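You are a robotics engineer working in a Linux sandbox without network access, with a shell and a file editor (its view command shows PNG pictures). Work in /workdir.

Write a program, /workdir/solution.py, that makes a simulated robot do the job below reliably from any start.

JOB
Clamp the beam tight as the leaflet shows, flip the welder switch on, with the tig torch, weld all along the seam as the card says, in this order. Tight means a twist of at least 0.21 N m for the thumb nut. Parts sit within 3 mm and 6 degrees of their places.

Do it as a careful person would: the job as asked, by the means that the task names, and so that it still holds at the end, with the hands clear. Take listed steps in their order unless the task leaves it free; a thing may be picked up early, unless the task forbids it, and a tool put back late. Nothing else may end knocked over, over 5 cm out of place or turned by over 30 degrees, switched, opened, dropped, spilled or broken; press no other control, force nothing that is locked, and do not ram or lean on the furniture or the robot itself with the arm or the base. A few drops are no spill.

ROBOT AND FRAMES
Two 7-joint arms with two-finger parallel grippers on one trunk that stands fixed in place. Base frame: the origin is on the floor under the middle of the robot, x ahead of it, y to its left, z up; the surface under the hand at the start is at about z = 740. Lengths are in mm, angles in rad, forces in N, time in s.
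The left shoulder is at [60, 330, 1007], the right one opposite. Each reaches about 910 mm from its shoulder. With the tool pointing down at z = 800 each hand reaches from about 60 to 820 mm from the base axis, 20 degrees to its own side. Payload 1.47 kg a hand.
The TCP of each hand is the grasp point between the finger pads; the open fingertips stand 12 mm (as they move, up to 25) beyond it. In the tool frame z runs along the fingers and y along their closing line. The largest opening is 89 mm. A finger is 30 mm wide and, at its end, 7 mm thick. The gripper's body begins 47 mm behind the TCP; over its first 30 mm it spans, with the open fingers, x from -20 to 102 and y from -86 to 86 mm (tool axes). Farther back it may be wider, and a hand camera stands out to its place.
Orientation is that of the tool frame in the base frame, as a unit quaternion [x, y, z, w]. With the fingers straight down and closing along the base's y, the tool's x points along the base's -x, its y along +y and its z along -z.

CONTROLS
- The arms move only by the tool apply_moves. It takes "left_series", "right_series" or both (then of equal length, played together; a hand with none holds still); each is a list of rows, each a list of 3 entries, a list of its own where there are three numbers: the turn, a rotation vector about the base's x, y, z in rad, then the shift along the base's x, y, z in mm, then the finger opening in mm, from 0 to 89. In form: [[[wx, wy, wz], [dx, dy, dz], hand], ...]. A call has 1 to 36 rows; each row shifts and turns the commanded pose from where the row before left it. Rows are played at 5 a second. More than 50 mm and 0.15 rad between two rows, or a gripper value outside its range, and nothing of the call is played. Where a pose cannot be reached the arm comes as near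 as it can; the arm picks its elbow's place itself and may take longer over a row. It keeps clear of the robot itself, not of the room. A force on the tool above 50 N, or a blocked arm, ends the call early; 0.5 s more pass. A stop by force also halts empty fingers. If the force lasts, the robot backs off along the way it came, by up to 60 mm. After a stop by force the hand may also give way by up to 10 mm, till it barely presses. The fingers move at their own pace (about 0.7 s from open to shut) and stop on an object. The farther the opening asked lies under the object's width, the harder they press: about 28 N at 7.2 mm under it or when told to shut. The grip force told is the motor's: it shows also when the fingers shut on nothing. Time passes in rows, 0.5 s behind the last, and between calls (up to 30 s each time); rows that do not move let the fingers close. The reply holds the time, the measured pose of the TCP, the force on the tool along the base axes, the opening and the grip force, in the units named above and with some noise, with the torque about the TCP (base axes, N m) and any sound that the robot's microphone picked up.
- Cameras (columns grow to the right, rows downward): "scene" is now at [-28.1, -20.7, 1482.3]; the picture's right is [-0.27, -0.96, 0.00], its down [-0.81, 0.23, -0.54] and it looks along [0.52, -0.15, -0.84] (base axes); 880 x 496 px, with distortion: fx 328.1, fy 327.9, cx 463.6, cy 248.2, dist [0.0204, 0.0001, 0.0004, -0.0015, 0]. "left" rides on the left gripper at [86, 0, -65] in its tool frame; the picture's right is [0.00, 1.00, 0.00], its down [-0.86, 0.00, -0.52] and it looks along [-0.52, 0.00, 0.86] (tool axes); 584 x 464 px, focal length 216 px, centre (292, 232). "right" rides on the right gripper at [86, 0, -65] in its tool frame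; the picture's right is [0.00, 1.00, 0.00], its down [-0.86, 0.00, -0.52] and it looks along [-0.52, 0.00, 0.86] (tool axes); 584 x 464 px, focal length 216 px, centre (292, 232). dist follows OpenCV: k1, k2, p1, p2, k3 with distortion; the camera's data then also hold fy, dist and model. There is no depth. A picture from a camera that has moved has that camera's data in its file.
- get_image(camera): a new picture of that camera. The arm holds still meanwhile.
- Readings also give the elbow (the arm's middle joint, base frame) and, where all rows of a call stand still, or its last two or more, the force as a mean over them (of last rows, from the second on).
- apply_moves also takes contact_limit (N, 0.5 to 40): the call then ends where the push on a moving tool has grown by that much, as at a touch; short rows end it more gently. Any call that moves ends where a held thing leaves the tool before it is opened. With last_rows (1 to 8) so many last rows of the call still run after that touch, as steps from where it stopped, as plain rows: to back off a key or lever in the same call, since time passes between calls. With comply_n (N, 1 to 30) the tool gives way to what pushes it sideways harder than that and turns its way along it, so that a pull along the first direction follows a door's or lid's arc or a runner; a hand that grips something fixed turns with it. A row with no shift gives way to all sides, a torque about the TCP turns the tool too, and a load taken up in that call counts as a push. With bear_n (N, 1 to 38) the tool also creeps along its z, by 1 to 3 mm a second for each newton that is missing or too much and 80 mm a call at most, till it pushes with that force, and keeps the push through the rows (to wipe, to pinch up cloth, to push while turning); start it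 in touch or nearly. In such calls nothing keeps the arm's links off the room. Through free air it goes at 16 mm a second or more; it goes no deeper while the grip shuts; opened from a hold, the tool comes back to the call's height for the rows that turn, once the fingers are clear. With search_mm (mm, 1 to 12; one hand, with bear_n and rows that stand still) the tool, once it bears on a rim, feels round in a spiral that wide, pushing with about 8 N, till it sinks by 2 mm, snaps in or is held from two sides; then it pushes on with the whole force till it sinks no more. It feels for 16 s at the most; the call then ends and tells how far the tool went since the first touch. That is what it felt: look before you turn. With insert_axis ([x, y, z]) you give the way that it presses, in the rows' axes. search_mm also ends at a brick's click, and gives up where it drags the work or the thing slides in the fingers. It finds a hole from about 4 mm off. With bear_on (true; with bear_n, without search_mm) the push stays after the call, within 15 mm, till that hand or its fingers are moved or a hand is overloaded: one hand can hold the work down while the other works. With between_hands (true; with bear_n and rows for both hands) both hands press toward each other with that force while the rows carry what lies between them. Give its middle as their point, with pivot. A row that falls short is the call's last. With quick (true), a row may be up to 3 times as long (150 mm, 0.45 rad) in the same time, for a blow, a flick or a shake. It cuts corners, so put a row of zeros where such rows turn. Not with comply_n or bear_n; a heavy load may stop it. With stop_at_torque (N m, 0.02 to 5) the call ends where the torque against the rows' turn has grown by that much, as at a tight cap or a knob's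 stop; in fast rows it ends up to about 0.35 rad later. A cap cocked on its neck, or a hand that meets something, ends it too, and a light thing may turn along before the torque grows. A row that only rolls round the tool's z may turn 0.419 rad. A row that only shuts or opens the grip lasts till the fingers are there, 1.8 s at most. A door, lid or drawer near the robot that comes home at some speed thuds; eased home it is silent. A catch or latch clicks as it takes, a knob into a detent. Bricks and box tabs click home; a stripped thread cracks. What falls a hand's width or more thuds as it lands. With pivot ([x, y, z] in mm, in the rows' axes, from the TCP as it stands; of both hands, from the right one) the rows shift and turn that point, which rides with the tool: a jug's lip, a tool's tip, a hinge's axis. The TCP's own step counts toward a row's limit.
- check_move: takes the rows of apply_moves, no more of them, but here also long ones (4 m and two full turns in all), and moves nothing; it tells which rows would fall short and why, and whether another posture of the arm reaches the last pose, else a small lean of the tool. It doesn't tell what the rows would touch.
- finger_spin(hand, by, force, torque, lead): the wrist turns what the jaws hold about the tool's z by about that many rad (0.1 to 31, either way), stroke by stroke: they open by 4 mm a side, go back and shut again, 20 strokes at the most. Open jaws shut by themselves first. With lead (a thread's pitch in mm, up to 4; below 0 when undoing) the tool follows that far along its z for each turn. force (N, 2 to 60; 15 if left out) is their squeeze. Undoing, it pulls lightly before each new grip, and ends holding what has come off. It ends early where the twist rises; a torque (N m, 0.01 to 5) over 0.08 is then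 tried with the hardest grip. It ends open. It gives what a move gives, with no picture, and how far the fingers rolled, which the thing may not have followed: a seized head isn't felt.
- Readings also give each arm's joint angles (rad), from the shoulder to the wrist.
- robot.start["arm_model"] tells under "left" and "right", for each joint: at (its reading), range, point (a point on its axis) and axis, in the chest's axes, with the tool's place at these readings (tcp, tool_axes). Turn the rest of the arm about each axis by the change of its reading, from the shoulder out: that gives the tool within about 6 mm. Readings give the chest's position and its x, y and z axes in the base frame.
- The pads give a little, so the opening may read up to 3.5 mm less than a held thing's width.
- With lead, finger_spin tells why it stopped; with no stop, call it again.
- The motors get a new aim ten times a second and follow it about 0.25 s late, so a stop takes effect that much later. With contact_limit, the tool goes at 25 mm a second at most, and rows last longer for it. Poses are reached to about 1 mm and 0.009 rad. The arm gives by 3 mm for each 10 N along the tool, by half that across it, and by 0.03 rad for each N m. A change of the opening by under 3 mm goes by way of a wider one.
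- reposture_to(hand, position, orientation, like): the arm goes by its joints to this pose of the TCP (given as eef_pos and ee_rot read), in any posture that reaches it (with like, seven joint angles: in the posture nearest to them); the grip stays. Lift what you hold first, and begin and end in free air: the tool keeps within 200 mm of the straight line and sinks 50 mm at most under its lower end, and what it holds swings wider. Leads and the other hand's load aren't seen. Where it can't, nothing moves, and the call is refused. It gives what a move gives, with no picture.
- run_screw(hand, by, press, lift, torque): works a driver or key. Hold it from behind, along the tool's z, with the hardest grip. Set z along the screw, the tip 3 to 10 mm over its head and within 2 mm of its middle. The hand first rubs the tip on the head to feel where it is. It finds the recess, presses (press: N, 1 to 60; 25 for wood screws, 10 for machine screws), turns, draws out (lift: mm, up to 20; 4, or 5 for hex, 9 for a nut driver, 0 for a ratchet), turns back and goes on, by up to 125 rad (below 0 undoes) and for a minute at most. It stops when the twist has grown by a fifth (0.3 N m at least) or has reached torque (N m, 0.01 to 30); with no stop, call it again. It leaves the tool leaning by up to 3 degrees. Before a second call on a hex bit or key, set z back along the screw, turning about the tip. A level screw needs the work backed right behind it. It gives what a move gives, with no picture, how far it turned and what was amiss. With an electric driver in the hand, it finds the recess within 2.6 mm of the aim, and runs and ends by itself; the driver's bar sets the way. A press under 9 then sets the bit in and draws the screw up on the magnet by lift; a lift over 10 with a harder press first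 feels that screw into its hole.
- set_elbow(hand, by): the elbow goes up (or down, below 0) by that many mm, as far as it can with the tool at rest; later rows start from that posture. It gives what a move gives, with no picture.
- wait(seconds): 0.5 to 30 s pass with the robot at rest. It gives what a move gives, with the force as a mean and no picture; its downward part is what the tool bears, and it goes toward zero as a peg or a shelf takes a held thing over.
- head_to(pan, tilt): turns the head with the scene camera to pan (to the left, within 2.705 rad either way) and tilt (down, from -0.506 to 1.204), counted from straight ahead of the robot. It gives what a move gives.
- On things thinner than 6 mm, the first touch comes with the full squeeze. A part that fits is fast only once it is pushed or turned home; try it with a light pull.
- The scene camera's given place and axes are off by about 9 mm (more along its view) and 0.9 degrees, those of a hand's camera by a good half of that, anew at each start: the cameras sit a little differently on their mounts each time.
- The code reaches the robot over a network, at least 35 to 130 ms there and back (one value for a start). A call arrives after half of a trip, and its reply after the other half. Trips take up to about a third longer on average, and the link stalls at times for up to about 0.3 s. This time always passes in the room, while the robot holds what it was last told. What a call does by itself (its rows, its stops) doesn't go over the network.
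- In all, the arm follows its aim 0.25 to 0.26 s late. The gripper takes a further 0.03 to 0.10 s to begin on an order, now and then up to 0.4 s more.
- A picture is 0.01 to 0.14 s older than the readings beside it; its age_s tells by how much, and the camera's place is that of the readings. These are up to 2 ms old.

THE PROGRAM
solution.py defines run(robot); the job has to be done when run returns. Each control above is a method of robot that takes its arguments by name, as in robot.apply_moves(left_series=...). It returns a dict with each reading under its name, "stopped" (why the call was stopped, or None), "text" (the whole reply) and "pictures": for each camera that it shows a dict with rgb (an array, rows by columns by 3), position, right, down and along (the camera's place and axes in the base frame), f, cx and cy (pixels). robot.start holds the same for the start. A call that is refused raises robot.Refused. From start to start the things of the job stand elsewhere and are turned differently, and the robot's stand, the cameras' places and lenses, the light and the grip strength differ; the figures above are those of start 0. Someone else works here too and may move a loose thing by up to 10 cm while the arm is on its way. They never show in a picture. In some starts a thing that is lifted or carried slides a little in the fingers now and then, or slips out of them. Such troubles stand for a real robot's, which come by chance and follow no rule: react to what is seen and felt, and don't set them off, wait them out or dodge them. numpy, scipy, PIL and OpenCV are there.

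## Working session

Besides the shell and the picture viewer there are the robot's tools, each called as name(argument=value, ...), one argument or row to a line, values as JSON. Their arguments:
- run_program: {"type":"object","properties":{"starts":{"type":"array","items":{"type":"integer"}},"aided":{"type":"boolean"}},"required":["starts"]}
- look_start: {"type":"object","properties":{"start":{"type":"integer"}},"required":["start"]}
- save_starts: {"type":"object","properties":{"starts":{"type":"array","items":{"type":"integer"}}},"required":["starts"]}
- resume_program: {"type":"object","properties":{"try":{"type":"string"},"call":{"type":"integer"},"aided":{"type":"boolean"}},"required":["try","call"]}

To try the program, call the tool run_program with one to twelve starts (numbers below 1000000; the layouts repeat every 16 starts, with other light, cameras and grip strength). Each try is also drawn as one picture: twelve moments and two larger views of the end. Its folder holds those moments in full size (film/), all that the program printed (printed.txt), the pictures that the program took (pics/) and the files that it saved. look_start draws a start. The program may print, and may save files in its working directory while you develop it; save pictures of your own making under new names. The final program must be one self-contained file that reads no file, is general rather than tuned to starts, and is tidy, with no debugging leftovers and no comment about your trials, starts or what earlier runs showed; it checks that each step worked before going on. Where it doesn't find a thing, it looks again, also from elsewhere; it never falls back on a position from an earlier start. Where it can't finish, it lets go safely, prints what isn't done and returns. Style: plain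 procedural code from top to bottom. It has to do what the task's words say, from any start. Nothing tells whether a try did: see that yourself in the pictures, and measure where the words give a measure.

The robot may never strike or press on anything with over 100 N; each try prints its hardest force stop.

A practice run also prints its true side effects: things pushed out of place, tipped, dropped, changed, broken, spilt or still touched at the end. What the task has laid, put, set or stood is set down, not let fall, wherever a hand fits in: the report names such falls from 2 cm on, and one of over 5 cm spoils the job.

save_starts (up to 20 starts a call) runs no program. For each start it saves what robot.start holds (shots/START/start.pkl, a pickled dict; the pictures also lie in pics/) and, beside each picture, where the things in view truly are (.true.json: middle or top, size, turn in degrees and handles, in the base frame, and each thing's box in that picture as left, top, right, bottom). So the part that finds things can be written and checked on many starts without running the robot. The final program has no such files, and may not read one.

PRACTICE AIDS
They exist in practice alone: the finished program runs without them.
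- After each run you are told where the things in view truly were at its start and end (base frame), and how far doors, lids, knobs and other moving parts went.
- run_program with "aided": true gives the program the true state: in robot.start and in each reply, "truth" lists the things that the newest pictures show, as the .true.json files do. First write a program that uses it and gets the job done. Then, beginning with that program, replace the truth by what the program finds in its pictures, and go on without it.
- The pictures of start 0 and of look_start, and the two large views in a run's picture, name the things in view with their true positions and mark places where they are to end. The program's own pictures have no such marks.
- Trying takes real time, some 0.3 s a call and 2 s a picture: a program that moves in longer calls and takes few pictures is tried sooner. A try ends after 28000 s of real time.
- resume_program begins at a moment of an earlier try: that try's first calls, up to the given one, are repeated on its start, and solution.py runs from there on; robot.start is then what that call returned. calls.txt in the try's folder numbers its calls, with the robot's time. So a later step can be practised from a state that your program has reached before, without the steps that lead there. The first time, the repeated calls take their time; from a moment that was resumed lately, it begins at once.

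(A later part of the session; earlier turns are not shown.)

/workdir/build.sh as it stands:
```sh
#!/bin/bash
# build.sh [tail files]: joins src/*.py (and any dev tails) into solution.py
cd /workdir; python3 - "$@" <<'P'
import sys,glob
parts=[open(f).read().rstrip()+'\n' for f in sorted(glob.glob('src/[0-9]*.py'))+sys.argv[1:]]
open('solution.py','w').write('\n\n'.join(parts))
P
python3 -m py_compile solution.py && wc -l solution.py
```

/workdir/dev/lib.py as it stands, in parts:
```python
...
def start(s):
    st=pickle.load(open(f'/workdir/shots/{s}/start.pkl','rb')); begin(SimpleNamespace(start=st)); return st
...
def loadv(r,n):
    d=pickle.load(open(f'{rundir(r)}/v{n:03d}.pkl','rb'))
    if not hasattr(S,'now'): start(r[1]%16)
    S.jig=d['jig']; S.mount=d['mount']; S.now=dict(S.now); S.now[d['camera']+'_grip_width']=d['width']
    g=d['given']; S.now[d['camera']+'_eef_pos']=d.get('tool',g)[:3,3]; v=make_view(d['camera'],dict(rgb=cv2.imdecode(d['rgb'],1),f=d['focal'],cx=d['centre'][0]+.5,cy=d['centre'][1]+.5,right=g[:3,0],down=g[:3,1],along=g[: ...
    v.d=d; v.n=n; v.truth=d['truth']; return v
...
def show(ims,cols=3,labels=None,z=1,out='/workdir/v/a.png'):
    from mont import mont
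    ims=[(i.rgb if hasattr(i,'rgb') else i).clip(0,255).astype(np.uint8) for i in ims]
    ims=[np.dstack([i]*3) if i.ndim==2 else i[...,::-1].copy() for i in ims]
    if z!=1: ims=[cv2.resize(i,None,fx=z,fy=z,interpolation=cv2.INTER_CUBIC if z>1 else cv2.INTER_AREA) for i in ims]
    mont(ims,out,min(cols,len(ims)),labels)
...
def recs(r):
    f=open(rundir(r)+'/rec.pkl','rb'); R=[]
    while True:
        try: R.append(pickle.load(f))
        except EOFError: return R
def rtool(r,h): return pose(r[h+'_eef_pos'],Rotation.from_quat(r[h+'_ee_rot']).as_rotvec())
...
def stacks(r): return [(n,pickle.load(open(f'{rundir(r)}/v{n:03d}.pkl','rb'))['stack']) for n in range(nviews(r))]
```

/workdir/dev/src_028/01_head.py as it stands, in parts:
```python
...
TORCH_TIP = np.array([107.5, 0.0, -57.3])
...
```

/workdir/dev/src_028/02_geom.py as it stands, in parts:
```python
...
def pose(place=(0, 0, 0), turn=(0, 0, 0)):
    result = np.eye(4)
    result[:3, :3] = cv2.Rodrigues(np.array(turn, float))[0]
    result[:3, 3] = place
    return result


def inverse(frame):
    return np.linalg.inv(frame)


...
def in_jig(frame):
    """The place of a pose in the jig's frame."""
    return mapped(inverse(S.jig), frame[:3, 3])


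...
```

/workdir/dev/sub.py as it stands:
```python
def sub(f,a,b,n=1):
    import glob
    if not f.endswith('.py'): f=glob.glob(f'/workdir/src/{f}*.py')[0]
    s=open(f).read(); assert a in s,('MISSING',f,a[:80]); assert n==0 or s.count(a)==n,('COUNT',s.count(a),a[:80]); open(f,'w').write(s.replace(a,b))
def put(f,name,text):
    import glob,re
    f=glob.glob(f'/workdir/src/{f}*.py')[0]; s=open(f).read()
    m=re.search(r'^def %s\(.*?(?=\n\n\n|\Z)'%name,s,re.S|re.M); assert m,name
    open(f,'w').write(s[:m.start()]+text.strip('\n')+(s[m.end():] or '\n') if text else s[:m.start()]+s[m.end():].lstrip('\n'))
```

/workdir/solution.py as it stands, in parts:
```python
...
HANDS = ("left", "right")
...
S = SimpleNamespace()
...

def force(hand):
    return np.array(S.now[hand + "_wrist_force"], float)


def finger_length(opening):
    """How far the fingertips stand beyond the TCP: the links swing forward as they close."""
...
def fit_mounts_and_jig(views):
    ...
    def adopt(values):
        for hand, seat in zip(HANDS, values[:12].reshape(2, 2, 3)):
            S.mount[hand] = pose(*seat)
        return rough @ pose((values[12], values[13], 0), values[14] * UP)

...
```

View /workdir/v/a.png

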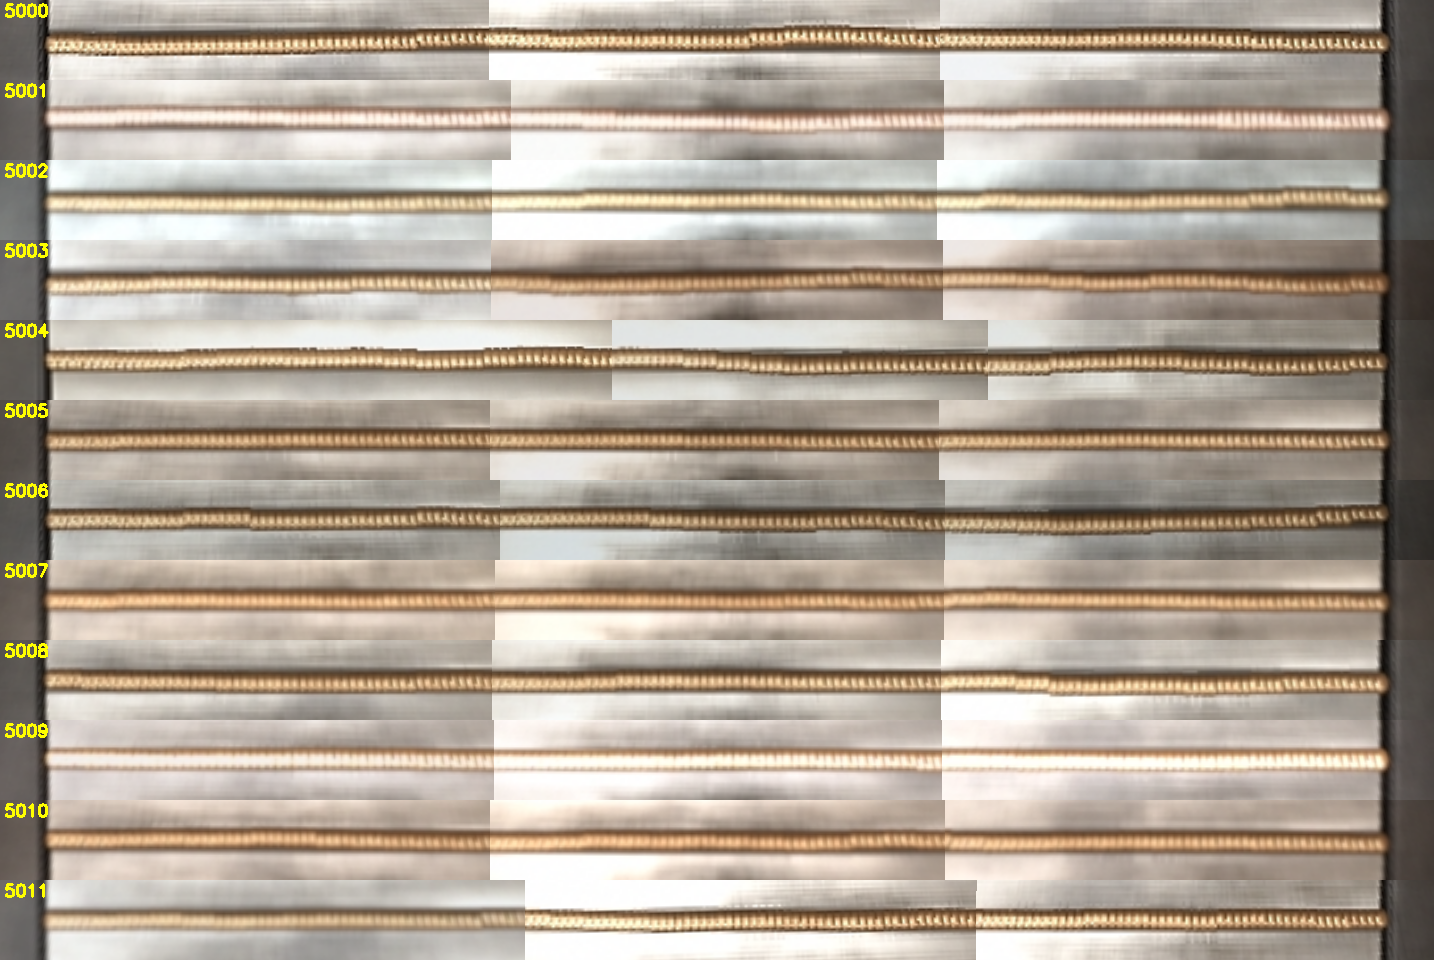

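```bash
cd /workdir/dev; ./ev 30 | cut -c1-150; python3 - <<'P'
from lib import *
ims=[];L=[]
for r in ((30,5001),(30,5009)):
    start(r[1]%16)
    ns=[n for n,s in stacks(r) if 'unwelded_stretches' in s]
    for n in ns:
        v=loadv(r,n); ims.append(v.rgb[60:300]); L.append('%d v%d t%.0f'%(r[1],n,v.d['time']))
show(ims,3,L)
P
```

```text
== 5000
 120.6  lies_home  <0.0 -213.4 24.5|-0.0> -> False 
 127.8  find_again {run-off piece <-0.6 -213.7 24.6|179.2>} -> None (cpu 6.1)
 711.6  find_torch_again right -> None 
 722.2  REFUSED reposture_to it found no way there; nothing moved
== 5001
 645.0  find_torch_again right -> None 
 655.0  unwelded_stretches -> [[40.00 -200.00]] 
 751.6  find_torch_again right -> None 
 760.2  unwelded_stretches -> [[-150.00 -200.00]] 
 819.7  find_torch_again right -> None 
== 5002
 652.4  find_torch_again right -> None 
== 5003
 626.4  find_torch_again right -> None 
== 5004
1026.3  find_torch_again right -> None 
== 5005
 670.1  find_torch_again right -> None 
== 5006
 618.3  find_torch_again right -> None 
== 5007
 102.3   #70 r7 the held thing left the tool F [1.0, -1.3, 0.5] T [0.1, 0.14, 0.06] w 0.5 at [-152.8   205.25   76.9 ] q [ 0.93  0
 111.1  find_again {run-off piece <-202.8 335.4 12.5|124.5>} -> None (cpu 4.6)
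 698.9  find_torch_again right -> None 
== 5008
 672.0  find_torch_again right -> None 
== 5009
 100.0  find_again {run-off piece <-14.2 -158.0 24.5|-8.7>} -> None (cpu 5.2)
 304.5   close_on  -> False 
 304.5  take  -> False 
 313.0  find_again {nut <205.1 219.9 8.5|0.0>} -> None 
 739.6  find_torch_again left -> None 
 749.4  unwelded_stretches -> [[-60.00 -200.00]] 
 825.8  find_torch_again left -> None 
== 5010
 194.2   #123 r1 the held thing left the tool F [-0.2, 0.7, 0.2] T [-0.03, 0.05, -0.01] w 0.0 at [-194.63   10.5    77.9 ] q [ 0.9
 206.6  find_again {tube <-194.2 34.7 12.5|91.6>} -> None 
 251.6  take  -> False 
 259.1  find_again {strap <46.0 291.2 7.0|39.4>} -> None 
 689.3  find_torch_again right -> None 
== 5011
 675.4  find_torch_again right -> None 
```

View /workdir/v/a.png

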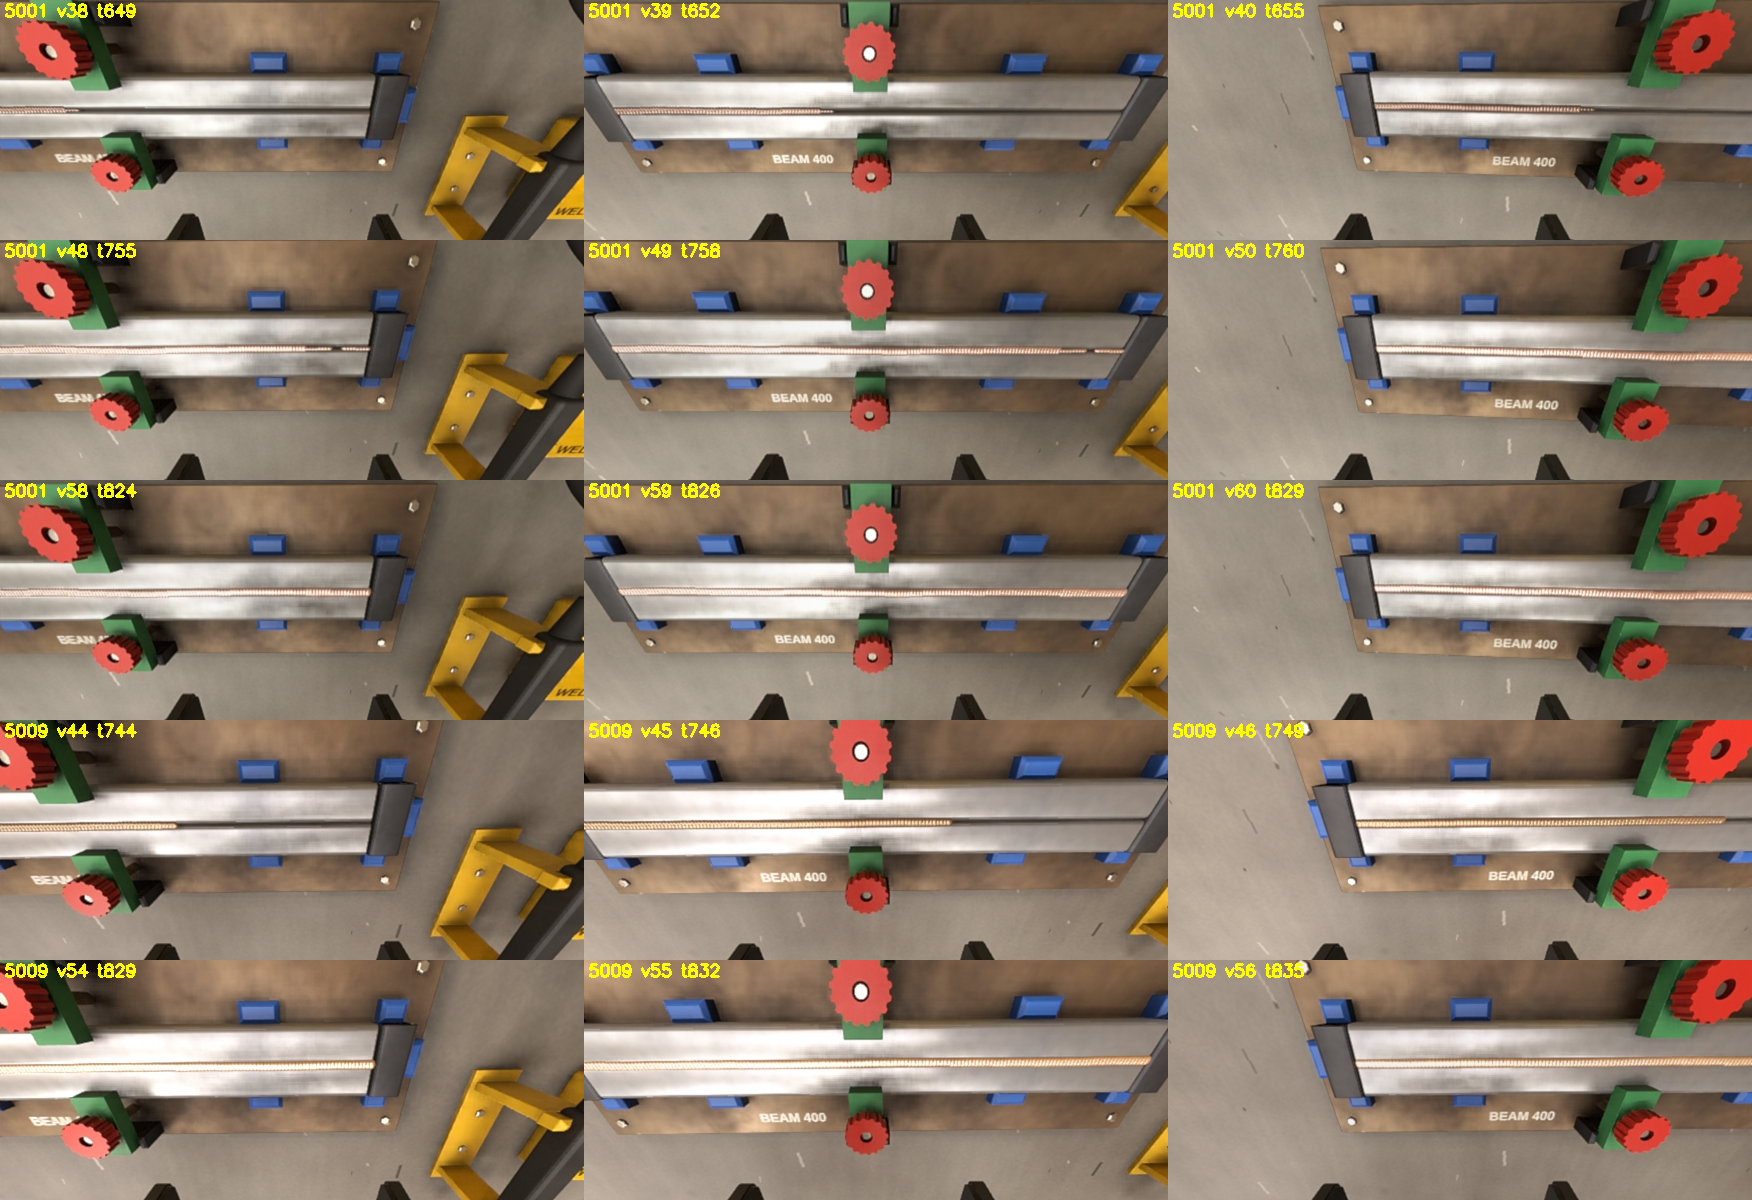

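```bash
cd /workdir/dev; cat t12.py; python3 - <<'P'
from lib import *
for s in range(5000,5012):
    r=(30,s); start(s%16); v=loadv(r,30)
    for x in recs(r):
        if x['held'] and x['held'][0]=='torch' and x['stack'][-1]=='run_bead' and x['k'].get('contact_limit') in (1.5,8):
            h=x['held'][1]; k=x['k']; rows=k.get(h+'_series',[])
            T=rtool(x['r'],h)@inverse(x['held'][2])@pose(TORCH_TIP)
            A=x['aim'][h]@inverse(x['held'][2])@pose(TORCH_TIP)
            print(s,h,x['n'], '%.1f'%x['r']['time'], len(rows), k.get('contact_limit'), 'tip',in_jig(T), 'aim',in_jig(A),'lift %.1f'%rows[0][1][2],'F',x['r'][h+'_wrist_force'], 'gf',x['r'][h+'_grip_force'], str(x['r']['stopped'])[:18])
P
```

```text
from lib import *
ims=[];lab=[]
for d in sorted(glob.glob('/workdir/runs/0*')):
    r=(int(d.split('/')[-1][:3]),int(d.split('start')[1]))
    if r[0]!=int(sys.argv[1]): continue
    try: N=[n for n,s in stacks(r) if 'unwelded_stretches' in s]
    except Exception: continue
    if len(N)<=3 and r not in ((16,100),(16,105)): continue
    for k in range(0,len(N),3):
        V=[loadv(r,n) for n in N[k:k+3]]
        y,x=np.meshgrid(np.arange(215,-215,-0.3),np.arange(7,-7,-0.3)); P=mapped(S.jig,np.stack([x,y,0*x+37],-1))
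        dd=np.array([abs(P[...,1]-v.given[1,3])+1e4*(1-sampled(v.free,project(v,P))) for v in V]).argmin(0)
        ims.append(np.choose(dd[...,None],[sampled(v.rgb,project(v,P)) for v in V])); lab.append('%d_%d %d'%(*r,k//3))
show(ims,1,lab)
5000 right 351 619.5 34 1.5 tip [  0.2  200.1   34.41] aim [  0.06 198.73  44.15] lift -0.5 F [1.2, -0.3, -0.7] gf 25.9 stopped in row 23 
5000 right 352 688.8 36 8 tip [   2.38 -200.7    66.86] aim [  0.06 198.73  34.44] lift 5.8 F [-0.8, 0.0, -1.7] gf 25.8 None
5001 right 327 550.9 34 1.5 tip [  0.68 198.72  33.72] aim [  0.7  198.75  44.04] lift -0.5 F [-0.7, -0.3, -0.8] gf 28.0 stopped in row 24 
5001 right 328 620.3 36 8 tip [   0.83 -198.79   66.87] aim [  0.7  198.75  33.51] lift 6.2 F [0.2, 0.8, -1.8] gf 27.6 None
5001 right 370 684.6 34 1.5 tip [ 0.49 38.57 34.12] aim [ 0.27 38.63 44.21] lift -0.5 F [0.4, -0.2, -1.6] gf 27.6 stopped in row 27 
5001 right 371 727.1 23 8 tip [  -0.48 -200.53   64.57] aim [ 0.27 38.63 34.1 ] lift 6.1 F [-0.7, -0.6, -1.9] gf 28.0 None
5001 right 414 786.4 34 1.5 tip [   0.38 -151.95   34.83] aim [   0.31 -151.6    44.12] lift -0.5 F [1.0, -0.3, -0.5] gf 28.4 stopped in row 22 
5001 right 415 796.8 7 8 tip [  -1.25 -201.31   66.02] aim [   0.31 -151.6    34.26] lift 6.4 F [-0.3, 0.4, -1.6] gf 27.9 None
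5002 right 310 556.9 34 1.5 tip [  0.42 198.08  33.4 ] aim [  0.52 198.38  43.97] lift -0.5 F [0.3, -0.3, -0.7] gf 28.3 stopped in row 25 
5002 right 311 626.2 36 8 tip [   0.3  -201.23   64.6 ] aim [  0.52 198.38  33.63] lift 5.1 F [0.3, -0.3, -1.1] gf 28.4 None
5003 right 317 533.2 34 1.5 tip [ -0.85 198.56  35.68] aim [  0.06 198.49  44.36] lift -0.5 F [0.9, 0.5, -0.6] gf 27.9 stopped in row 23 
5003 right 318 602.5 36 8 tip [  -0.51 -201.24   64.89] aim [  0.06 198.49  35.62] lift 4.8 F [0.6, 0.7, -2.0] gf 27.8 None
5004 right 505 931.0 34 1.5 tip [  0.15 198.89  35.26] aim [  0.21 199.05  44.34] lift -0.5 F [0.8, 1.0, -0.9] gf 27.6 stopped in row 23 
5004 right 506 1000.5 36 8 tip [   0.66 -200.22   66.77] aim [  0.21 199.05  35.07] lift 5.6 F [1.2, 0.4, -1.8] gf 28.3 None
5005 right 325 577.4 34 1.5 tip [  0.65 198.29  34.62] aim [  0.4  198.56  44.11] lift -0.5 F [-0.2, -0.5, -1.5] gf 28.0 stopped in row 22 
5005 right 326 646.8 36 8 tip [   0.62 -199.12   65.38] aim [  0.4  198.56  34.67] lift 5.5 F [0.3, 0.8, -1.9] gf 28.1 None
5006 right 312 525.3 34 1.5 tip [ -0.04 200.31  33.88] aim [  0.21 198.73  43.37] lift -0.5 F [0.1, -0.1, -1.7] gf 25.1 stopped in row 23 
5006 right 313 594.6 36 8 tip [   2.   -198.09   64.33] aim [  0.21 198.73  33.86] lift 5.8 F [0.4, 0.1, -1.1] gf 24.9 None
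5007 right 346 605.4 34 1.5 tip [  0.7  198.63  33.58] aim [  0.65 198.49  44.1 ] lift -0.5 F [0.0, -0.2, -0.8] gf 28.1 stopped in row 25 
5007 right 347 674.8 36 8 tip [   0.29 -198.85   64.52] aim [  0.65 198.49  33.07] lift 6.4 F [0.2, 0.8, -1.5] gf 28.2 None
5008 right 329 577.7 34 1.5 tip [  0.03 198.39  33.83] aim [  0.15 198.23  43.9 ] lift -0.5 F [0.5, 0.0, -1.4] gf 24.7 stopped in row 23 
5008 right 330 647.1 36 8 tip [  -0.65 -200.49   63.07] aim [  0.15 198.23  33.68] lift 5.7 F [0.4, 0.6, -1.1] gf 25.1 None
5009 left 365 644.4 34 1.5 tip [  0.89 197.92  35.45] aim [  0.55 198.5   43.94] lift -0.5 F [0.0, -0.8, -1.8] gf 28.1 stopped in row 20 
5009 left 366 714.5 36 8 tip [   1.15 -200.17   64.45] aim [  0.55 198.5   35.85] lift 4.6 F [0.8, -0.4, -2.5] gf 28.5 None
5009 left 408 776.6 34 1.5 tip [  0.48 -61.61  34.77] aim [  0.24 -61.74  43.56] lift -0.5 F [-0.4, 0.6, -1.3] gf 28.1 stopped in row 20 
5009 left 409 802.2 14 8 tip [   1.24 -201.62   65.58] aim [  0.24 -61.74  35.03] lift 5.4 F [-0.8, 0.4, -2.2] gf 28.3 None
5010 right 343 595.6 34 1.5 tip [  0.17 199.1   32.81] aim [  0.58 198.51  43.96] lift -0.5 F [-0.2, -0.1, -0.5] gf 27.7 stopped in row 28 
5010 right 344 665.0 36 8 tip [   0.74 -199.5    62.26] aim [  0.58 198.51  32.74] lift 5.8 F [-0.1, -0.4, -0.8] gf 27.7 None
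5011 right 324 580.5 34 1.5 tip [  0.72 199.57  35.71] aim [  0.37 198.73  44.05] lift -0.5 F [1.2, -0.8, -0.8] gf 27.6 stopped in row 21 
5011 right 325 649.8 36 8 tip [   1.   -199.1    64.34] aim [  0.37 198.73  35.58] lift 4.9 F [0.2, -0.5, -1.9] gf 28.1 None
```

```bash
cd /workdir/dev; python3 - <<'P'
from lib import *
for s in range(5000,5012):
    r=(30,s); out=[]
    for x in recs(r):
        if 'tighten' in x['stack'] and x['k'].get('stop_at_torque',0)>0.2:
            h='left' if 'left_series' in x['k'] else 'right'
            out.append('%.2f:%s%.2f'%(x['k']['stop_at_torque'],'S' if x['r']['stopped'] else '-',x['r'][h+'_wrist_torque'][2]))
    print(s,*out)
P
python3 - <<'P'
import sys; sys.path.insert(0,'/workdir/dev')
from sub import *
sub('03','''def force(hand):
    return np.array(S.now[hand + "_wrist_force"], float)


''','')
sub('06','''        for hand, seat in zip(HANDS, values[:12].reshape(2, 2, 3)):
            S.mount[hand] = pose(*seat)''','''        for hand, mount in zip(HANDS, values[:12].reshape(2, 2, 3)):
            S.mount[hand] = pose(*mount)''')
P
cd /workdir; ./build.sh; grep -n "force(" solution.py; tail -22 solution.py; rm -rf dev/src_030; cp -r src dev/src_030; md5sum solution.py
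```

```text
5000 0.42:S-0.32 0.42:S-0.14 0.42:S-0.10 0.42:S-0.15
5001 0.42:S-0.11 0.42:S-0.12 0.42:S-0.17 0.42:S-0.16
5002 0.42:S-0.16 0.42:S-0.14 0.42:S-0.11 0.42:S-0.11
5003 0.42:S-0.20 0.42:S-0.26 0.42:S-0.08 0.42:S-0.06
5004 0.42:S-0.12 0.42:S-0.20 0.42:S-0.15 0.42:S-0.09
5005 0.42:S-0.17 0.42:S-0.24 0.42:S-0.23 0.42:S-0.05
5006 0.42:S-0.13 0.42:S-0.32 0.42:S-0.21 0.42:S-0.11
5007 0.42:S-0.13 0.42:S-0.14 0.42:S-0.17 0.42:S-0.11
5008 0.42:S-0.21 0.42:S-0.23 0.42:S-0.27 0.42:S-0.26
5009 0.42:S-0.15 0.42:-0.25 0.36:S-0.12 0.36:S-0.07 0.42:S-0.03 0.42:-0.28 0.36:S-0.06 0.36:S-0.14
5010 0.42:S-0.13 0.42:S-0.17 0.42:S-0.05 0.42:S-0.17
5011 0.42:S-0.26 0.42:S-0.18 0.42:S-0.19 0.42:S-0.11
1720 solution.py
        feel(S.held.hand, -150 * UP, 5, speed=20)
        let_go(S.held)
    for hand in HANDS:
        park(hand)


def run(robot):
    begin(robot)
    steps = [("finding the things", survey), ("laying the parts in the jig", lay_in_parts),
             ("tightening the thumb nuts", tighten_nuts), ("switching the welder on", switch_on),
             ("welding the seam", weld)]
    try:
        while steps:
            steps[0][1]()
            steps.pop(0)
        print("The beam is clamped tight, the welder is on and the seam is welded.")
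    except (RuntimeError, robot.Refused) as trouble:
        print(f"Stopped because {trouble}. Not done: {', '.join(name for name, _ in steps)}.")
    try:
        stand_clear()
    except (RuntimeError, robot.Refused) as trouble:
        print(f"The hands stay where they are because {trouble}.")
3b69fe86cad9bf970509061ee3db954c  solution.py
```

run_program(
  starts=[6004,6005,6006,6007,6008,6009,6010,6011,6012,6013,6014,6015],
)

```text
start 6004: the program ran to its end; ended at 765 s after 390 calls; force stops 0; side effects: none; picture: runs/031_start6004/film.png
truly, at the start (base frame, mm): long box tube middle [256.0, 81.0, 752.0], turned -99.0 degrees; run-off piece middle [555.0, 526.0, 752.0], turned -40.0 degrees; clamp strap middle [632.0, 214.0, 747.0], turned -180.0 degrees; long box tube middle [344.0, 156.0, 752.0], turned -88.0 degrees; run-off piece middle [291.0, 455.0, 752.0], turned -88.0 degrees; clamp strap middle [334.0, 621.0, 747.0], turned -11.0 degrees; thumb nut middle [363.0, 542.0, 748.0], turned 24.0 degrees; thumb nut middle [407.0, 452.0, 748.0], turned -134.0 degrees; welder switch middle [400.0, -310.0, 791.0], turned to 0.0 degrees (shut 0.0, open 90.0); tig torch middle [374.0, -195.0, 804.0], turned 0.0 degrees; beam jig middle [465.0, 130.0, 772.0], turned -90.0 degrees
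truly, at the end (base frame, mm): long box tube middle [452.0, 130.0, 764.0], turned -90.0 degrees; run-off piece middle [464.0, -84.0, 764.0], turned 0.0 degrees; clamp strap middle [507.0, 130.0, 784.0], turned -90.0 degrees; long box tube middle [478.0, 131.0, 764.0], turned -90.0 degrees; run-off piece middle [465.0, 344.0, 764.0], turned -180.0 degrees; clamp strap middle [423.0, 130.0, 784.0], turned -90.0 degrees; thumb nut middle [423.0, 130.0, 799.0], turned -10.0 degrees; thumb nut middle [507.0, 130.0, 799.0], turned 178.0 degrees; welder switch middle [400.0, -310.0, 791.0], turned to 90.0 degrees (shut 0.0, open 90.0); tig torch middle [375.0, -196.0, 804.0], turned 0.0 degrees; beam jig middle [465.0, 130.0, 772.0], turned -90.0 degrees
truly, parts that move: welder switch turns from 0 (shut) to 90 (open) degrees: 0 at the start, 0 to 90 on the way, 90 at the end
The beam is clamped tight, the welder is on and the seam is welded.

start 6005: the program ran to its end; ended at 674 s after 370 calls; force stops 0; side effects: none; picture: runs/031_start6005/film.png
truly, at the start (base frame, mm): long box tube middle [274.0, 31.0, 752.0], turned -98.0 degrees; run-off piece middle [582.0, 352.0, 752.0], turned 175.0 degrees; clamp strap middle [398.0, 354.0, 747.0], turned 11.0 degrees; long box tube middle [360.0, 30.0, 752.0], turned 92.0 degrees; run-off piece middle [486.0, 343.0, 752.0], turned 155.0 degrees; clamp strap middle [307.0, 367.0, 747.0], turned -109.0 degrees; thumb nut middle [564.0, 517.0, 748.0], turned 64.0 degrees; thumb nut middle [550.0, 421.0, 748.0], turned 40.0 degrees; welder switch middle [400.0, -410.0, 791.0], turned to 0.0 degrees (shut 0.0, open 90.0); tig torch middle [374.0, -295.0, 804.0], turned 0.0 degrees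; beam jig middle [465.0, 30.0, 772.0], turned -90.0 degrees; tig lead middle [625.0, -326.0, 755.0]; weld card middle [789.0, -30.0, 847.0], turned -90.0 degrees
truly, at the end (base frame, mm): long box tube middle [478.0, 31.0, 764.0], turned -90.0 degrees; run-off piece middle [465.0, 244.0, 764.0], turned 180.0 degrees; clamp strap middle [506.0, 30.0, 784.0], turned 90.0 degrees; long box tube middle [453.0, 31.0, 764.0], turned 90.0 degrees; run-off piece middle [465.0, -183.0, 764.0], turned -180.0 degrees; clamp strap middle [424.0, 30.0, 784.0], turned -90.0 degrees; thumb nut middle [423.0, 30.0, 799.0], turned 34.0 degrees; thumb nut middle [507.0, 30.0, 799.0], turned 9.0 degrees; welder switch middle [400.0, -410.0, 791.0], turned to 90.0 degrees (shut 0.0, open 90.0); tig torch middle [375.0, -295.0, 804.0], turned 0.0 degrees; beam jig middle [465.0, 30.0, 772.0], turned -90.0 degrees
truly, parts that move: welder switch turns from 0 (shut) to 90 (open) degrees: 0 at the start, 0 to 90 on the way, 90 at the end
The beam is clamped tight, the welder is on and the seam is welded.

start 6006: the program ran to its end; ended at 644 s after 343 calls; force stops 0; side effects: none; picture: runs/031_start6006/film.png
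truly, at the start (base frame, mm): long box tube middle [271.0, -44.0, 752.0], turned -96.0 degrees; run-off piece middle [541.0, 369.0, 752.0], turned -83.0 degrees; clamp strap middle [368.0, 301.0, 747.0], turned 137.0 degrees; long box tube middle [344.0, -2.0, 752.0], turned -93.0 degrees; run-off piece middle [345.0, 442.0, 752.0], turned 108.0 degrees; clamp strap middle [538.0, 294.0, 747.0], turned -39.0 degrees; thumb nut middle [344.0, 365.0, 748.0], turned -80.0 degrees; thumb nut middle [443.0, 377.0, 748.0], turned 73.0 degrees; welder switch middle [400.0, -460.0, 791.0], turned to 0.0 degrees (shut 0.0, open 90.0); tig torch middle [374.0, -345.0, 804.0], turned 0.0 degrees; beam jig middle [465.0, -20.0, 772.0], turned -90.0 degrees
truly, at the end (base frame, mm): long box tube middle [453.0, -19.0, 764.0], turned -90.0 degrees; run-off piece middle [466.0, -233.0, 764.0], turned 180.0 degrees; clamp strap middle [423.0, -21.0, 784.0], turned 90.0 degrees; long box tube middle [478.0, -19.0, 764.0], turned -90.0 degrees; run-off piece middle [464.0, 194.0, 764.0], turned -180.0 degrees; clamp strap middle [507.0, -19.0, 784.0], turned -90.0 degrees; thumb nut middle [423.0, -20.0, 799.0], turned -112.0 degrees; thumb nut middle [507.0, -20.0, 799.0], turned 44.0 degrees; welder switch middle [400.0, -460.0, 791.0], turned to 90.0 degrees (shut 0.0, open 90.0); tig torch middle [374.0, -345.0, 804.0], turned 0.0 degrees; beam jig middle [465.0, -20.0, 772.0], turned -90.0 degrees; end plate middle [450.0, 845.0, 766.0], turned 0.0 degrees
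truly, parts that move: welder switch turns from 0 (shut) to 90 (open) degrees: 0 at the start, 0 to 90 on the way, 90 at the end
The beam is clamped tight, the welder is on and the seam is welded.

start 6007: the program ran to its end; ended at 724 s after 386 calls; force stops 0; side effects: none; picture: runs/031_start6007/film.png
truly, at the start (base frame, mm): long box tube middle [333.0, -249.0, 752.0], turned -94.0 degrees; run-off piece middle [433.0, 260.0, 752.0], turned 88.0 degrees; clamp strap middle [389.0, 172.0, 747.0], turned 159.0 degrees; long box tube middle [398.0, -212.0, 752.0], turned -87.0 degrees; run-off piece middle [452.0, 146.0, 752.0], turned 120.0 degrees; clamp strap middle [683.0, 23.0, 747.0], turned -113.0 degrees; thumb nut middle [551.0, 239.0, 748.0], turned -147.0 degrees; thumb nut middle [619.0, 58.0, 748.0], turned -95.0 degrees; welder switch middle [450.0, -660.0, 791.0], turned to 0.0 degrees (shut 0.0, open 90.0); tig torch middle [424.0, -545.0, 804.0], turned 0.0 degrees; beam jig middle [515.0, -220.0, 772.0], turned -90.0 degrees
truly, at the end (base frame, mm): long box tube middle [503.0, -221.0, 764.0], turned -90.0 degrees; run-off piece middle [515.0, -6.0, 764.0], turned -1.0 degrees; clamp strap middle [474.0, -220.0, 784.0], turned 90.0 degrees; long box tube middle [528.0, -221.0, 764.0], turned -90.0 degrees; run-off piece middle [515.0, -434.0, 764.0], turned -180.0 degrees; clamp strap middle [556.0, -220.0, 784.0], turned -90.0 degrees; thumb nut middle [473.0, -220.0, 799.0], turned -179.0 degrees; thumb nut middle [557.0, -220.0, 799.0], turned -145.0 degrees; welder switch middle [450.0, -660.0, 791.0], turned to 90.0 degrees (shut 0.0, open 90.0); tig torch middle [426.0, -544.0, 804.0],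 turned 0.0 degrees; beam jig middle [515.0, -220.0, 772.0], turned -90.0 degrees; lock cap middle [355.0, 640.0, 748.0], turned -90.0 degrees; brass bush middle [420.0, 680.0, 747.0], turned -90.0 degrees
truly, parts that move: welder switch turns from 0 (shut) to 90 (open) degrees: 0 at the start, 0 to 90 on the way, 90 at the end
The beam is clamped tight, the welder is on and the seam is welded.

start 6008: the program ran to its end; ended at 702 s after 381 calls; force stops 0; side effects: none; picture: runs/031_start6008/film.png
truly, at the start (base frame, mm): long box tube middle [356.0, -65.0, 752.0], turned -97.0 degrees; run-off piece middle [416.0, 302.0, 752.0], turned -18.0 degrees; clamp strap middle [370.0, 365.0, 747.0], turned 166.0 degrees; long box tube middle [426.0, -203.0, 752.0], turned 89.0 degrees; run-off piece middle [610.0, 206.0, 752.0], turned -104.0 degrees; clamp strap middle [478.0, 189.0, 747.0], turned 23.0 degrees; thumb nut middle [376.0, 211.0, 748.0], turned -150.0 degrees; thumb nut middle [306.0, 232.0, 748.0], turned -94.0 degrees; welder switch middle [450.0, -560.0, 791.0], turned to 0.0 degrees (shut 0.0, open 90.0); tig torch middle [424.0, -445.0, 804.0], turned 0.0 degrees; beam jig middle [515.0, -120.0, 772.0], turned -90.0 degrees
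truly, at the end (base frame, mm): long box tube middle [528.0, -119.0, 764.0], turned -90.0 degrees; run-off piece middle [515.0, 94.0, 764.0], turned 0.0 degrees; clamp strap middle [473.0, -120.0, 784.0], turned 90.0 degrees; long box tube middle [503.0, -119.0, 764.0], turned 90.0 degrees; run-off piece middle [516.0, -333.0, 764.0], turned 0.0 degrees; clamp strap middle [557.0, -120.0, 784.0], turned 90.0 degrees; thumb nut middle [557.0, -120.0, 799.0], turned 177.0 degrees; thumb nut middle [473.0, -120.0, 799.0], turned -143.0 degrees; welder switch middle [450.0, -560.0, 791.0], turned to 90.0 degrees (shut 0.0, open 90.0); tig torch middle [423.0, -445.0, 804.0], turned 0.0 degrees; beam jig middle [515.0, -120.0, 772.0], turned -90.0 degrees; lock cap middle [355.0, 740.0, 748.0], turned -90.0 degrees; brass bush middle [420.0, 780.0, 747.0], turned -90.0 degrees
truly, parts that move: welder switch turns from 0 (shut) to 90 (open) degrees: 0 at the start, 0 to 90 on the way, 90 at the end
The beam is clamped tight, the welder is on and the seam is welded.

start 6009: the program ran to its end; ended at 664 s after 348 calls; force stops 0; side effects: none; picture: runs/031_start6009/film.png
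truly, at the start (base frame, mm): long box tube middle [375.0, -10.0, 752.0], turned -84.0 degrees; run-off piece middle [410.0, 260.0, 752.0], turned -163.0 degrees; clamp strap middle [531.0, 338.0, 747.0], turned 141.0 degrees; long box tube middle [455.0, 17.0, 752.0], turned -89.0 degrees; run-off piece middle [452.0, 505.0, 752.0], turned -167.0 degrees; clamp strap middle [463.0, 324.0, 747.0], turned -125.0 degrees; thumb nut middle [601.0, 344.0, 748.0], turned -1.0 degrees; thumb nut middle [581.0, 425.0, 748.0], turned -123.0 degrees; welder switch middle [500.0, -410.0, 791.0], turned to 0.0 degrees (shut 0.0, open 90.0); tig torch middle [474.0, -295.0, 804.0], turned 0.0 degrees; beam jig middle [565.0, 30.0, 772.0], turned -90.0 degrees
truly, at the end (base frame, mm): long box tube middle [553.0, 30.0, 764.0], turned -90.0 degrees; run-off piece middle [566.0, -184.0, 764.0], turned -180.0 degrees; clamp strap middle [607.0, 30.0, 784.0], turned 90.0 degrees; long box tube middle [578.0, 31.0, 764.0], turned -90.0 degrees; run-off piece middle [565.0, 244.0, 764.0], turned 180.0 degrees; clamp strap middle [524.0, 30.0, 784.0], turned -90.0 degrees; thumb nut middle [607.0, 30.0, 799.0], turned -32.0 degrees; thumb nut middle [523.0, 30.0, 799.0], turned -154.0 degrees; welder switch middle [500.0, -410.0, 791.0], turned to 90.0 degrees (shut 0.0, open 90.0); tig torch middle [475.0, -295.0, 804.0], turned 0.0 degrees; beam jig middle [565.0, 30.0, 772.0], turned -90.0 degrees
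truly, parts that move: welder switch turns from 0 (shut) to 90 (open) degrees: 0 at the start, 0 to 90 on the way, 90 at the end
The beam is clamped tight, the welder is on and the seam is welded.

start 6010: the program ran to its end; ended at 631 s after 338 calls; force stops 0; side effects: none; picture: runs/031_start6010/film.png
truly, at the start (base frame, mm): long box tube middle [274.0, -21.0, 752.0], turned -84.0 degrees; run-off piece middle [447.0, 452.0, 752.0], turned -168.0 degrees; clamp strap middle [574.0, 267.0, 747.0], turned 159.0 degrees; long box tube middle [352.0, 56.0, 752.0], turned -87.0 degrees; run-off piece middle [259.0, 400.0, 752.0], turned -139.0 degrees; clamp strap middle [414.0, 360.0, 747.0], turned 134.0 degrees; thumb nut middle [543.0, 454.0, 748.0], turned 54.0 degrees; thumb nut middle [647.0, 102.0, 748.0], turned -61.0 degrees; welder switch middle [400.0, -410.0, 791.0], turned to 0.0 degrees (shut 0.0, open 90.0); tig torch middle [374.0, -295.0, 804.0], turned 0.0 degrees; beam jig middle [465.0, 30.0, 772.0], turned -90.0 degrees; tig lead middle [625.0, -326.0, 755.0]
truly, at the end (base frame, mm): long box tube middle [453.0, 31.0, 764.0], turned -90.0 degrees; run-off piece middle [466.0, -183.0, 764.0], turned 180.0 degrees; clamp strap middle [507.0, 30.0, 784.0], turned -90.0 degrees; long box tube middle [478.0, 31.0, 764.0], turned -90.0 degrees; run-off piece middle [465.0, 244.0, 764.0], turned -180.0 degrees; clamp strap middle [423.0, 30.0, 784.0], turned 90.0 degrees; thumb nut middle [423.0, 30.0, 799.0], turned 22.0 degrees; thumb nut middle [507.0, 30.0, 799.0], turned -92.0 degrees; welder switch middle [400.0, -410.0, 791.0], turned to 90.0 degrees (shut 0.0, open 90.0); tig torch middle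 [374.0, -295.0, 804.0], turned 0.0 degrees; beam jig middle [465.0, 30.0, 772.0], turned -90.0 degrees
truly, parts that move: welder switch turns from 0 (shut) to 90 (open) degrees: 0 at the start, 0 to 90 on the way, 90 at the end
The beam is clamped tight, the welder is on and the seam is welded.

start 6011: the program ran to its end; ended at 732 s after 414 calls; force stops 0; side effects: none; picture: runs/031_start6011/film.png
truly, at the start (base frame, mm): long box tube middle [702.0, 121.0, 752.0], turned 90.0 degrees; run-off piece middle [375.0, 178.0, 752.0], turned 78.0 degrees; clamp strap middle [366.0, 405.0, 747.0], turned 90.0 degrees; long box tube middle [437.0, 144.0, 752.0], turned -93.0 degrees; run-off piece middle [396.0, 514.0, 752.0], turned 120.0 degrees; clamp strap middle [473.0, 479.0, 747.0], turned 76.0 degrees; thumb nut middle [467.0, 575.0, 748.0], turned -46.0 degrees; thumb nut middle [590.0, 436.0, 748.0], turned 118.0 degrees; welder switch middle [500.0, -310.0, 791.0], turned to 0.0 degrees (shut 0.0, open 90.0); tig torch middle [474.0, -195.0, 804.0], turned 0.0 degrees; beam jig middle [565.0, 130.0, 772.0], turned -90.0 degrees; tig lead middle [725.0, -226.0, 755.0]
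truly, at the end (base frame, mm): long box tube middle [578.0, 131.0, 764.0], turned 90.0 degrees; run-off piece middle [566.0, -83.0, 764.0], turned 0.0 degrees; clamp strap middle [524.0, 130.0, 784.0], turned 90.0 degrees; long box tube middle [552.0, 130.0, 764.0], turned -90.0 degrees; run-off piece middle [565.0, 344.0, 764.0], turned 180.0 degrees; clamp strap middle [608.0, 130.0, 784.0], turned 90.0 degrees; thumb nut middle [523.0, 130.0, 799.0], turned -76.0 degrees; thumb nut middle [607.0, 130.0, 799.0], turned 70.0 degrees; welder switch middle [500.0, -310.0, 791.0], turned to 90.0 degrees (shut 0.0, open 90.0); tig torch middle [474.0, -194.0, 804.0], turned 0.0 degrees; beam jig middle [565.0, 130.0, 772.0], turned -90.0 degrees
truly, parts that move: welder switch turns from 0 (shut) to 90 (open) degrees: 0 at the start, 0 to 90 on the way, 90 at the end
The beam is clamped tight, the welder is on and the seam is welded.

start 6012: the program ran to its end; ended at 1092 s after 564 calls; force stops 0; side effects: none; picture: runs/031_start6012/film.png
truly, at the start (base frame, mm): long box tube middle [588.0, -12.0, 752.0], turned 88.0 degrees; run-off piece middle [878.0, 197.0, 752.0], turned -51.0 degrees; clamp strap middle [698.0, 325.0, 747.0], turned -79.0 degrees; long box tube middle [648.0, 27.0, 752.0], turned -89.0 degrees; run-off piece middle [563.0, 380.0, 752.0], turned 138.0 degrees; clamp strap middle [580.0, 233.0, 747.0], turned -136.0 degrees; thumb nut middle [770.0, 317.0, 748.0], turned 113.0 degrees; thumb nut middle [617.0, 482.0, 748.0], turned 53.0 degrees; welder switch middle [700.0, -410.0, 791.0], turned to 0.0 degrees (shut 0.0, open 90.0); tig torch middle [674.0, -295.0, 804.0], turned 0.0 degrees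; beam jig middle [765.0, 30.0, 772.0], turned -90.0 degrees
truly, at the end (base frame, mm): long box tube middle [753.0, 30.0, 764.0], turned 90.0 degrees; run-off piece middle [765.0, 244.0, 764.0], turned 0.0 degrees; clamp strap middle [723.0, 30.0, 784.0], turned -90.0 degrees; long box tube middle [778.0, 31.0, 764.0], turned -90.0 degrees; run-off piece middle [765.0, -184.0, 764.0], turned 0.0 degrees; clamp strap middle [806.0, 30.0, 784.0], turned 92.0 degrees; thumb nut middle [807.0, 30.0, 799.0], turned 107.0 degrees; thumb nut middle [723.0, 30.0, 799.0], turned 24.0 degrees; welder switch middle [700.0, -410.0, 791.0], turned to 90.0 degrees (shut 0.0, open 90.0); tig torch middle [674.0, -296.0, 804.0], turned 0.0 degrees; beam jig middle [765.0, 30.0, 772.0], turned -90.0 degrees
truly, parts that move: welder switch turns from 0 (shut) to 90 (open) degrees: 0 at the start, 0 to 90 on the way, 90 at the end
The beam is clamped tight, the welder is on and the seam is welded.

start 6013: the program ran to its end; ended at 678 s after 360 calls; force stops 0; side effects: none; picture: runs/031_start6013/film.png
truly, at the start (base frame, mm): long box tube middle [317.0, -187.0, 752.0], turned -89.0 degrees; run-off piece middle [368.0, 173.0, 752.0], turned 177.0 degrees; clamp strap middle [380.0, 372.0, 747.0], turned 68.0 degrees; long box tube middle [390.0, -164.0, 752.0], turned -90.0 degrees; run-off piece middle [589.0, 253.0, 752.0], turned -67.0 degrees; clamp strap middle [648.0, -22.0, 747.0], turned 12.0 degrees; thumb nut middle [601.0, 324.0, 748.0], turned 131.0 degrees; thumb nut middle [486.0, 372.0, 748.0], turned -53.0 degrees; welder switch middle [450.0, -560.0, 791.0], turned to 0.0 degrees (shut 0.0, open 90.0); tig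 torch middle [424.0, -445.0, 804.0], turned 0.0 degrees; beam jig middle [515.0, -120.0, 772.0], turned -90.0 degrees
truly, at the end (base frame, mm): long box tube middle [503.0, -119.0, 764.0], turned -90.0 degrees; run-off piece middle [516.0, -333.0, 764.0], turned 180.0 degrees; clamp strap middle [474.0, -119.0, 784.0], turned 90.0 degrees; long box tube middle [528.0, -119.0, 764.0], turned -90.0 degrees; run-off piece middle [514.0, 94.0, 764.0], turned 0.0 degrees; clamp strap middle [557.0, -120.0, 784.0], turned 90.0 degrees; thumb nut middle [557.0, -120.0, 799.0], turned 82.0 degrees; thumb nut middle [473.0, -120.0, 799.0], turned -84.0 degrees; welder switch middle [450.0, -560.0, 791.0], turned to 90.0 degrees (shut 0.0, open 90.0); tig torch middle [425.0, -445.0, 804.0], turned 0.0 degrees; beam jig middle [515.0, -120.0, 772.0], turned -90.0 degrees; lock cap middle [355.0, 740.0, 748.0], turned -90.0 degrees; brass bush middle [420.0, 780.0, 747.0], turned -90.0 degrees
truly, parts that move: welder switch turns from 0 (shut) to 90 (open) degrees: 0 at the start, 0 to 90 on the way, 90 at the end
The beam is clamped tight, the welder is on and the seam is welded.

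start 6014: the program ran to its end; ended at 663 s after 356 calls; force stops 0; side effects: none; picture: runs/031_start6014/film.png
truly, at the start (base frame, mm): long box tube middle [307.0, 86.0, 752.0], turned -89.0 degrees; run-off piece middle [332.0, 442.0, 752.0], turned -2.0 degrees; clamp strap middle [511.0, 415.0, 747.0], turned 105.0 degrees; long box tube middle [389.0, 31.0, 752.0], turned -87.0 degrees; run-off piece middle [370.0, 270.0, 752.0], turned 7.0 degrees; clamp strap middle [388.0, 381.0, 747.0], turned 94.0 degrees; thumb nut middle [469.0, 349.0, 748.0], turned -33.0 degrees; thumb nut middle [641.0, 368.0, 748.0], turned -132.0 degrees; welder switch middle [450.0, -410.0, 791.0], turned to 0.0 degrees (shut 0.0, open 90.0); tig torch middle [424.0, -295.0, 804.0], turned 0.0 degrees; beam jig middle [515.0, 30.0, 772.0], turned -90.0 degrees
truly, at the end (base frame, mm): long box tube middle [503.0, 30.0, 764.0], turned -90.0 degrees; run-off piece middle [515.0, 244.0, 764.0], turned 0.0 degrees; clamp strap middle [557.0, 29.0, 784.0], turned 90.0 degrees; long box tube middle [528.0, 31.0, 764.0], turned -90.0 degrees; run-off piece middle [515.0, -184.0, 764.0], turned 0.0 degrees; clamp strap middle [474.0, 30.0, 784.0], turned 90.0 degrees; thumb nut middle [557.0, 30.0, 799.0], turned -64.0 degrees; thumb nut middle [473.0, 30.0, 799.0], turned 180.0 degrees; welder switch middle [450.0, -410.0, 791.0], turned to 90.0 degrees (shut 0.0, open 90.0); tig torch middle [425.0, -295.0, 804.0], turned 0.0 degrees; beam jig middle [515.0, 30.0, 772.0], turned -90.0 degrees
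truly, parts that move: welder switch turns from 0 (shut) to 90 (open) degrees: 0 at the start, 0 to 90 on the way, 90 at the end
The beam is clamped tight, the welder is on and the seam is welded.

start 6015: the program ran to its end; ended at 696 s after 356 calls; force stops 0; side effects: none; picture: runs/031_start6015/film.png
truly, at the start (base frame, mm): long box tube middle [296.0, -89.0, 752.0], turned -92.0 degrees; run-off piece middle [579.0, 263.0, 752.0], turned -125.0 degrees; clamp strap middle [635.0, 359.0, 747.0], turned 59.0 degrees; long box tube middle [376.0, -84.0, 752.0], turned -92.0 degrees; run-off piece middle [312.0, 221.0, 752.0], turned 124.0 degrees; clamp strap middle [640.0, -55.0, 747.0], turned -138.0 degrees; thumb nut middle [435.0, 252.0, 748.0], turned 88.0 degrees; thumb nut middle [337.0, 299.0, 748.0], turned -87.0 degrees; welder switch middle [450.0, -560.0, 791.0], turned to 0.0 degrees (shut 0.0, open 90.0); tig torch middle [424.0, -445.0, 804.0], turned 0.0 degrees; beam jig middle [515.0, -120.0, 772.0], turned -90.0 degrees
truly, at the end (base frame, mm): long box tube middle [502.0, -119.0, 764.0], turned -90.0 degrees; run-off piece middle [516.0, 94.0, 764.0], turned 180.0 degrees; clamp strap middle [473.0, -119.0, 784.0], turned 90.0 degrees; long box tube middle [528.0, -119.0, 764.0], turned -90.0 degrees; run-off piece middle [515.0, -333.0, 764.0], turned -180.0 degrees; clamp strap middle [558.0, -120.0, 784.0], turned -90.0 degrees; thumb nut middle [557.0, -120.0, 799.0], turned 56.0 degrees; thumb nut middle [473.0, -120.0, 799.0], turned -124.0 degrees; welder switch middle [450.0, -560.0, 791.0], turned to 90.0 degrees (shut 0.0, open 90.0); tig torch middle [424.0, -445.0, 804.0], turned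 0.0 degrees; beam jig middle [515.0, -120.0, 772.0], turned -90.0 degrees; lock cap middle [355.0, 740.0, 748.0], turned -90.0 degrees; brass bush middle [420.0, 780.0, 747.0], turned -90.0 degrees
truly, parts that move: welder switch turns from 0 (shut) to 90 (open) degrees: 0 at the start, 0 to 90 on the way, 90 at the end
The beam is clamped tight, the welder is on and the seam is welded.
```

```bash
cd /workdir/runs; ls 031_start6004 ; ls 031_start6004/pics | tail -8; cat 031_start6004/pics/$(ls 031_start6004/pics | grep json | tail -1) | head -c 900; echo; sed -n 60,72p 031_start6004/calls.txt | cut -c1-260; for d in 031_start*; do echo $d $(grep -c get_image $d/calls.txt) $(ls $d/pics | grep -c png); done
```

```text
calls.txt
film
film.png
pics
printed.txt
solution.py
427_left.json
427_left.png
430_left.json
430_left.png
433_left.json
433_left.png
436_left.json
436_left.png
{"position": [509.8, 265.3, 940.3], "right": [0.0002, -1.0, -0.0019], "down": [-0.8559, -0.001, 0.5171], "along": [-0.5171, 0.0014, -0.8559], "f": 215.9, "cx": 292.0, "cy": 232.0, "age_s": 0.024}
60 97.4 s apply_moves
61 98.4 s apply_moves
62 101.3 s apply_moves
63 102.2 s apply_moves
64 104.1 s apply_moves
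65 105.5 s apply_moves
66 106.5 s apply_moves
67 108.0 s apply_moves
68 109.1 s wait
69 109.2 s get_image
70 110.8 s apply_moves
71 113.1 s reposture_to
72 114.3 s apply_moves
031_start6004 48 51
031_start6005 40 43
031_start6006 38 41
031_start6007 40 43
031_start6008 42 45
031_start6009 38 41
031_start6010 38 41
031_start6011 50 53
031_start6012 43 46
031_start6013 38 41
031_start6014 41 44
031_start6015 38 41
```

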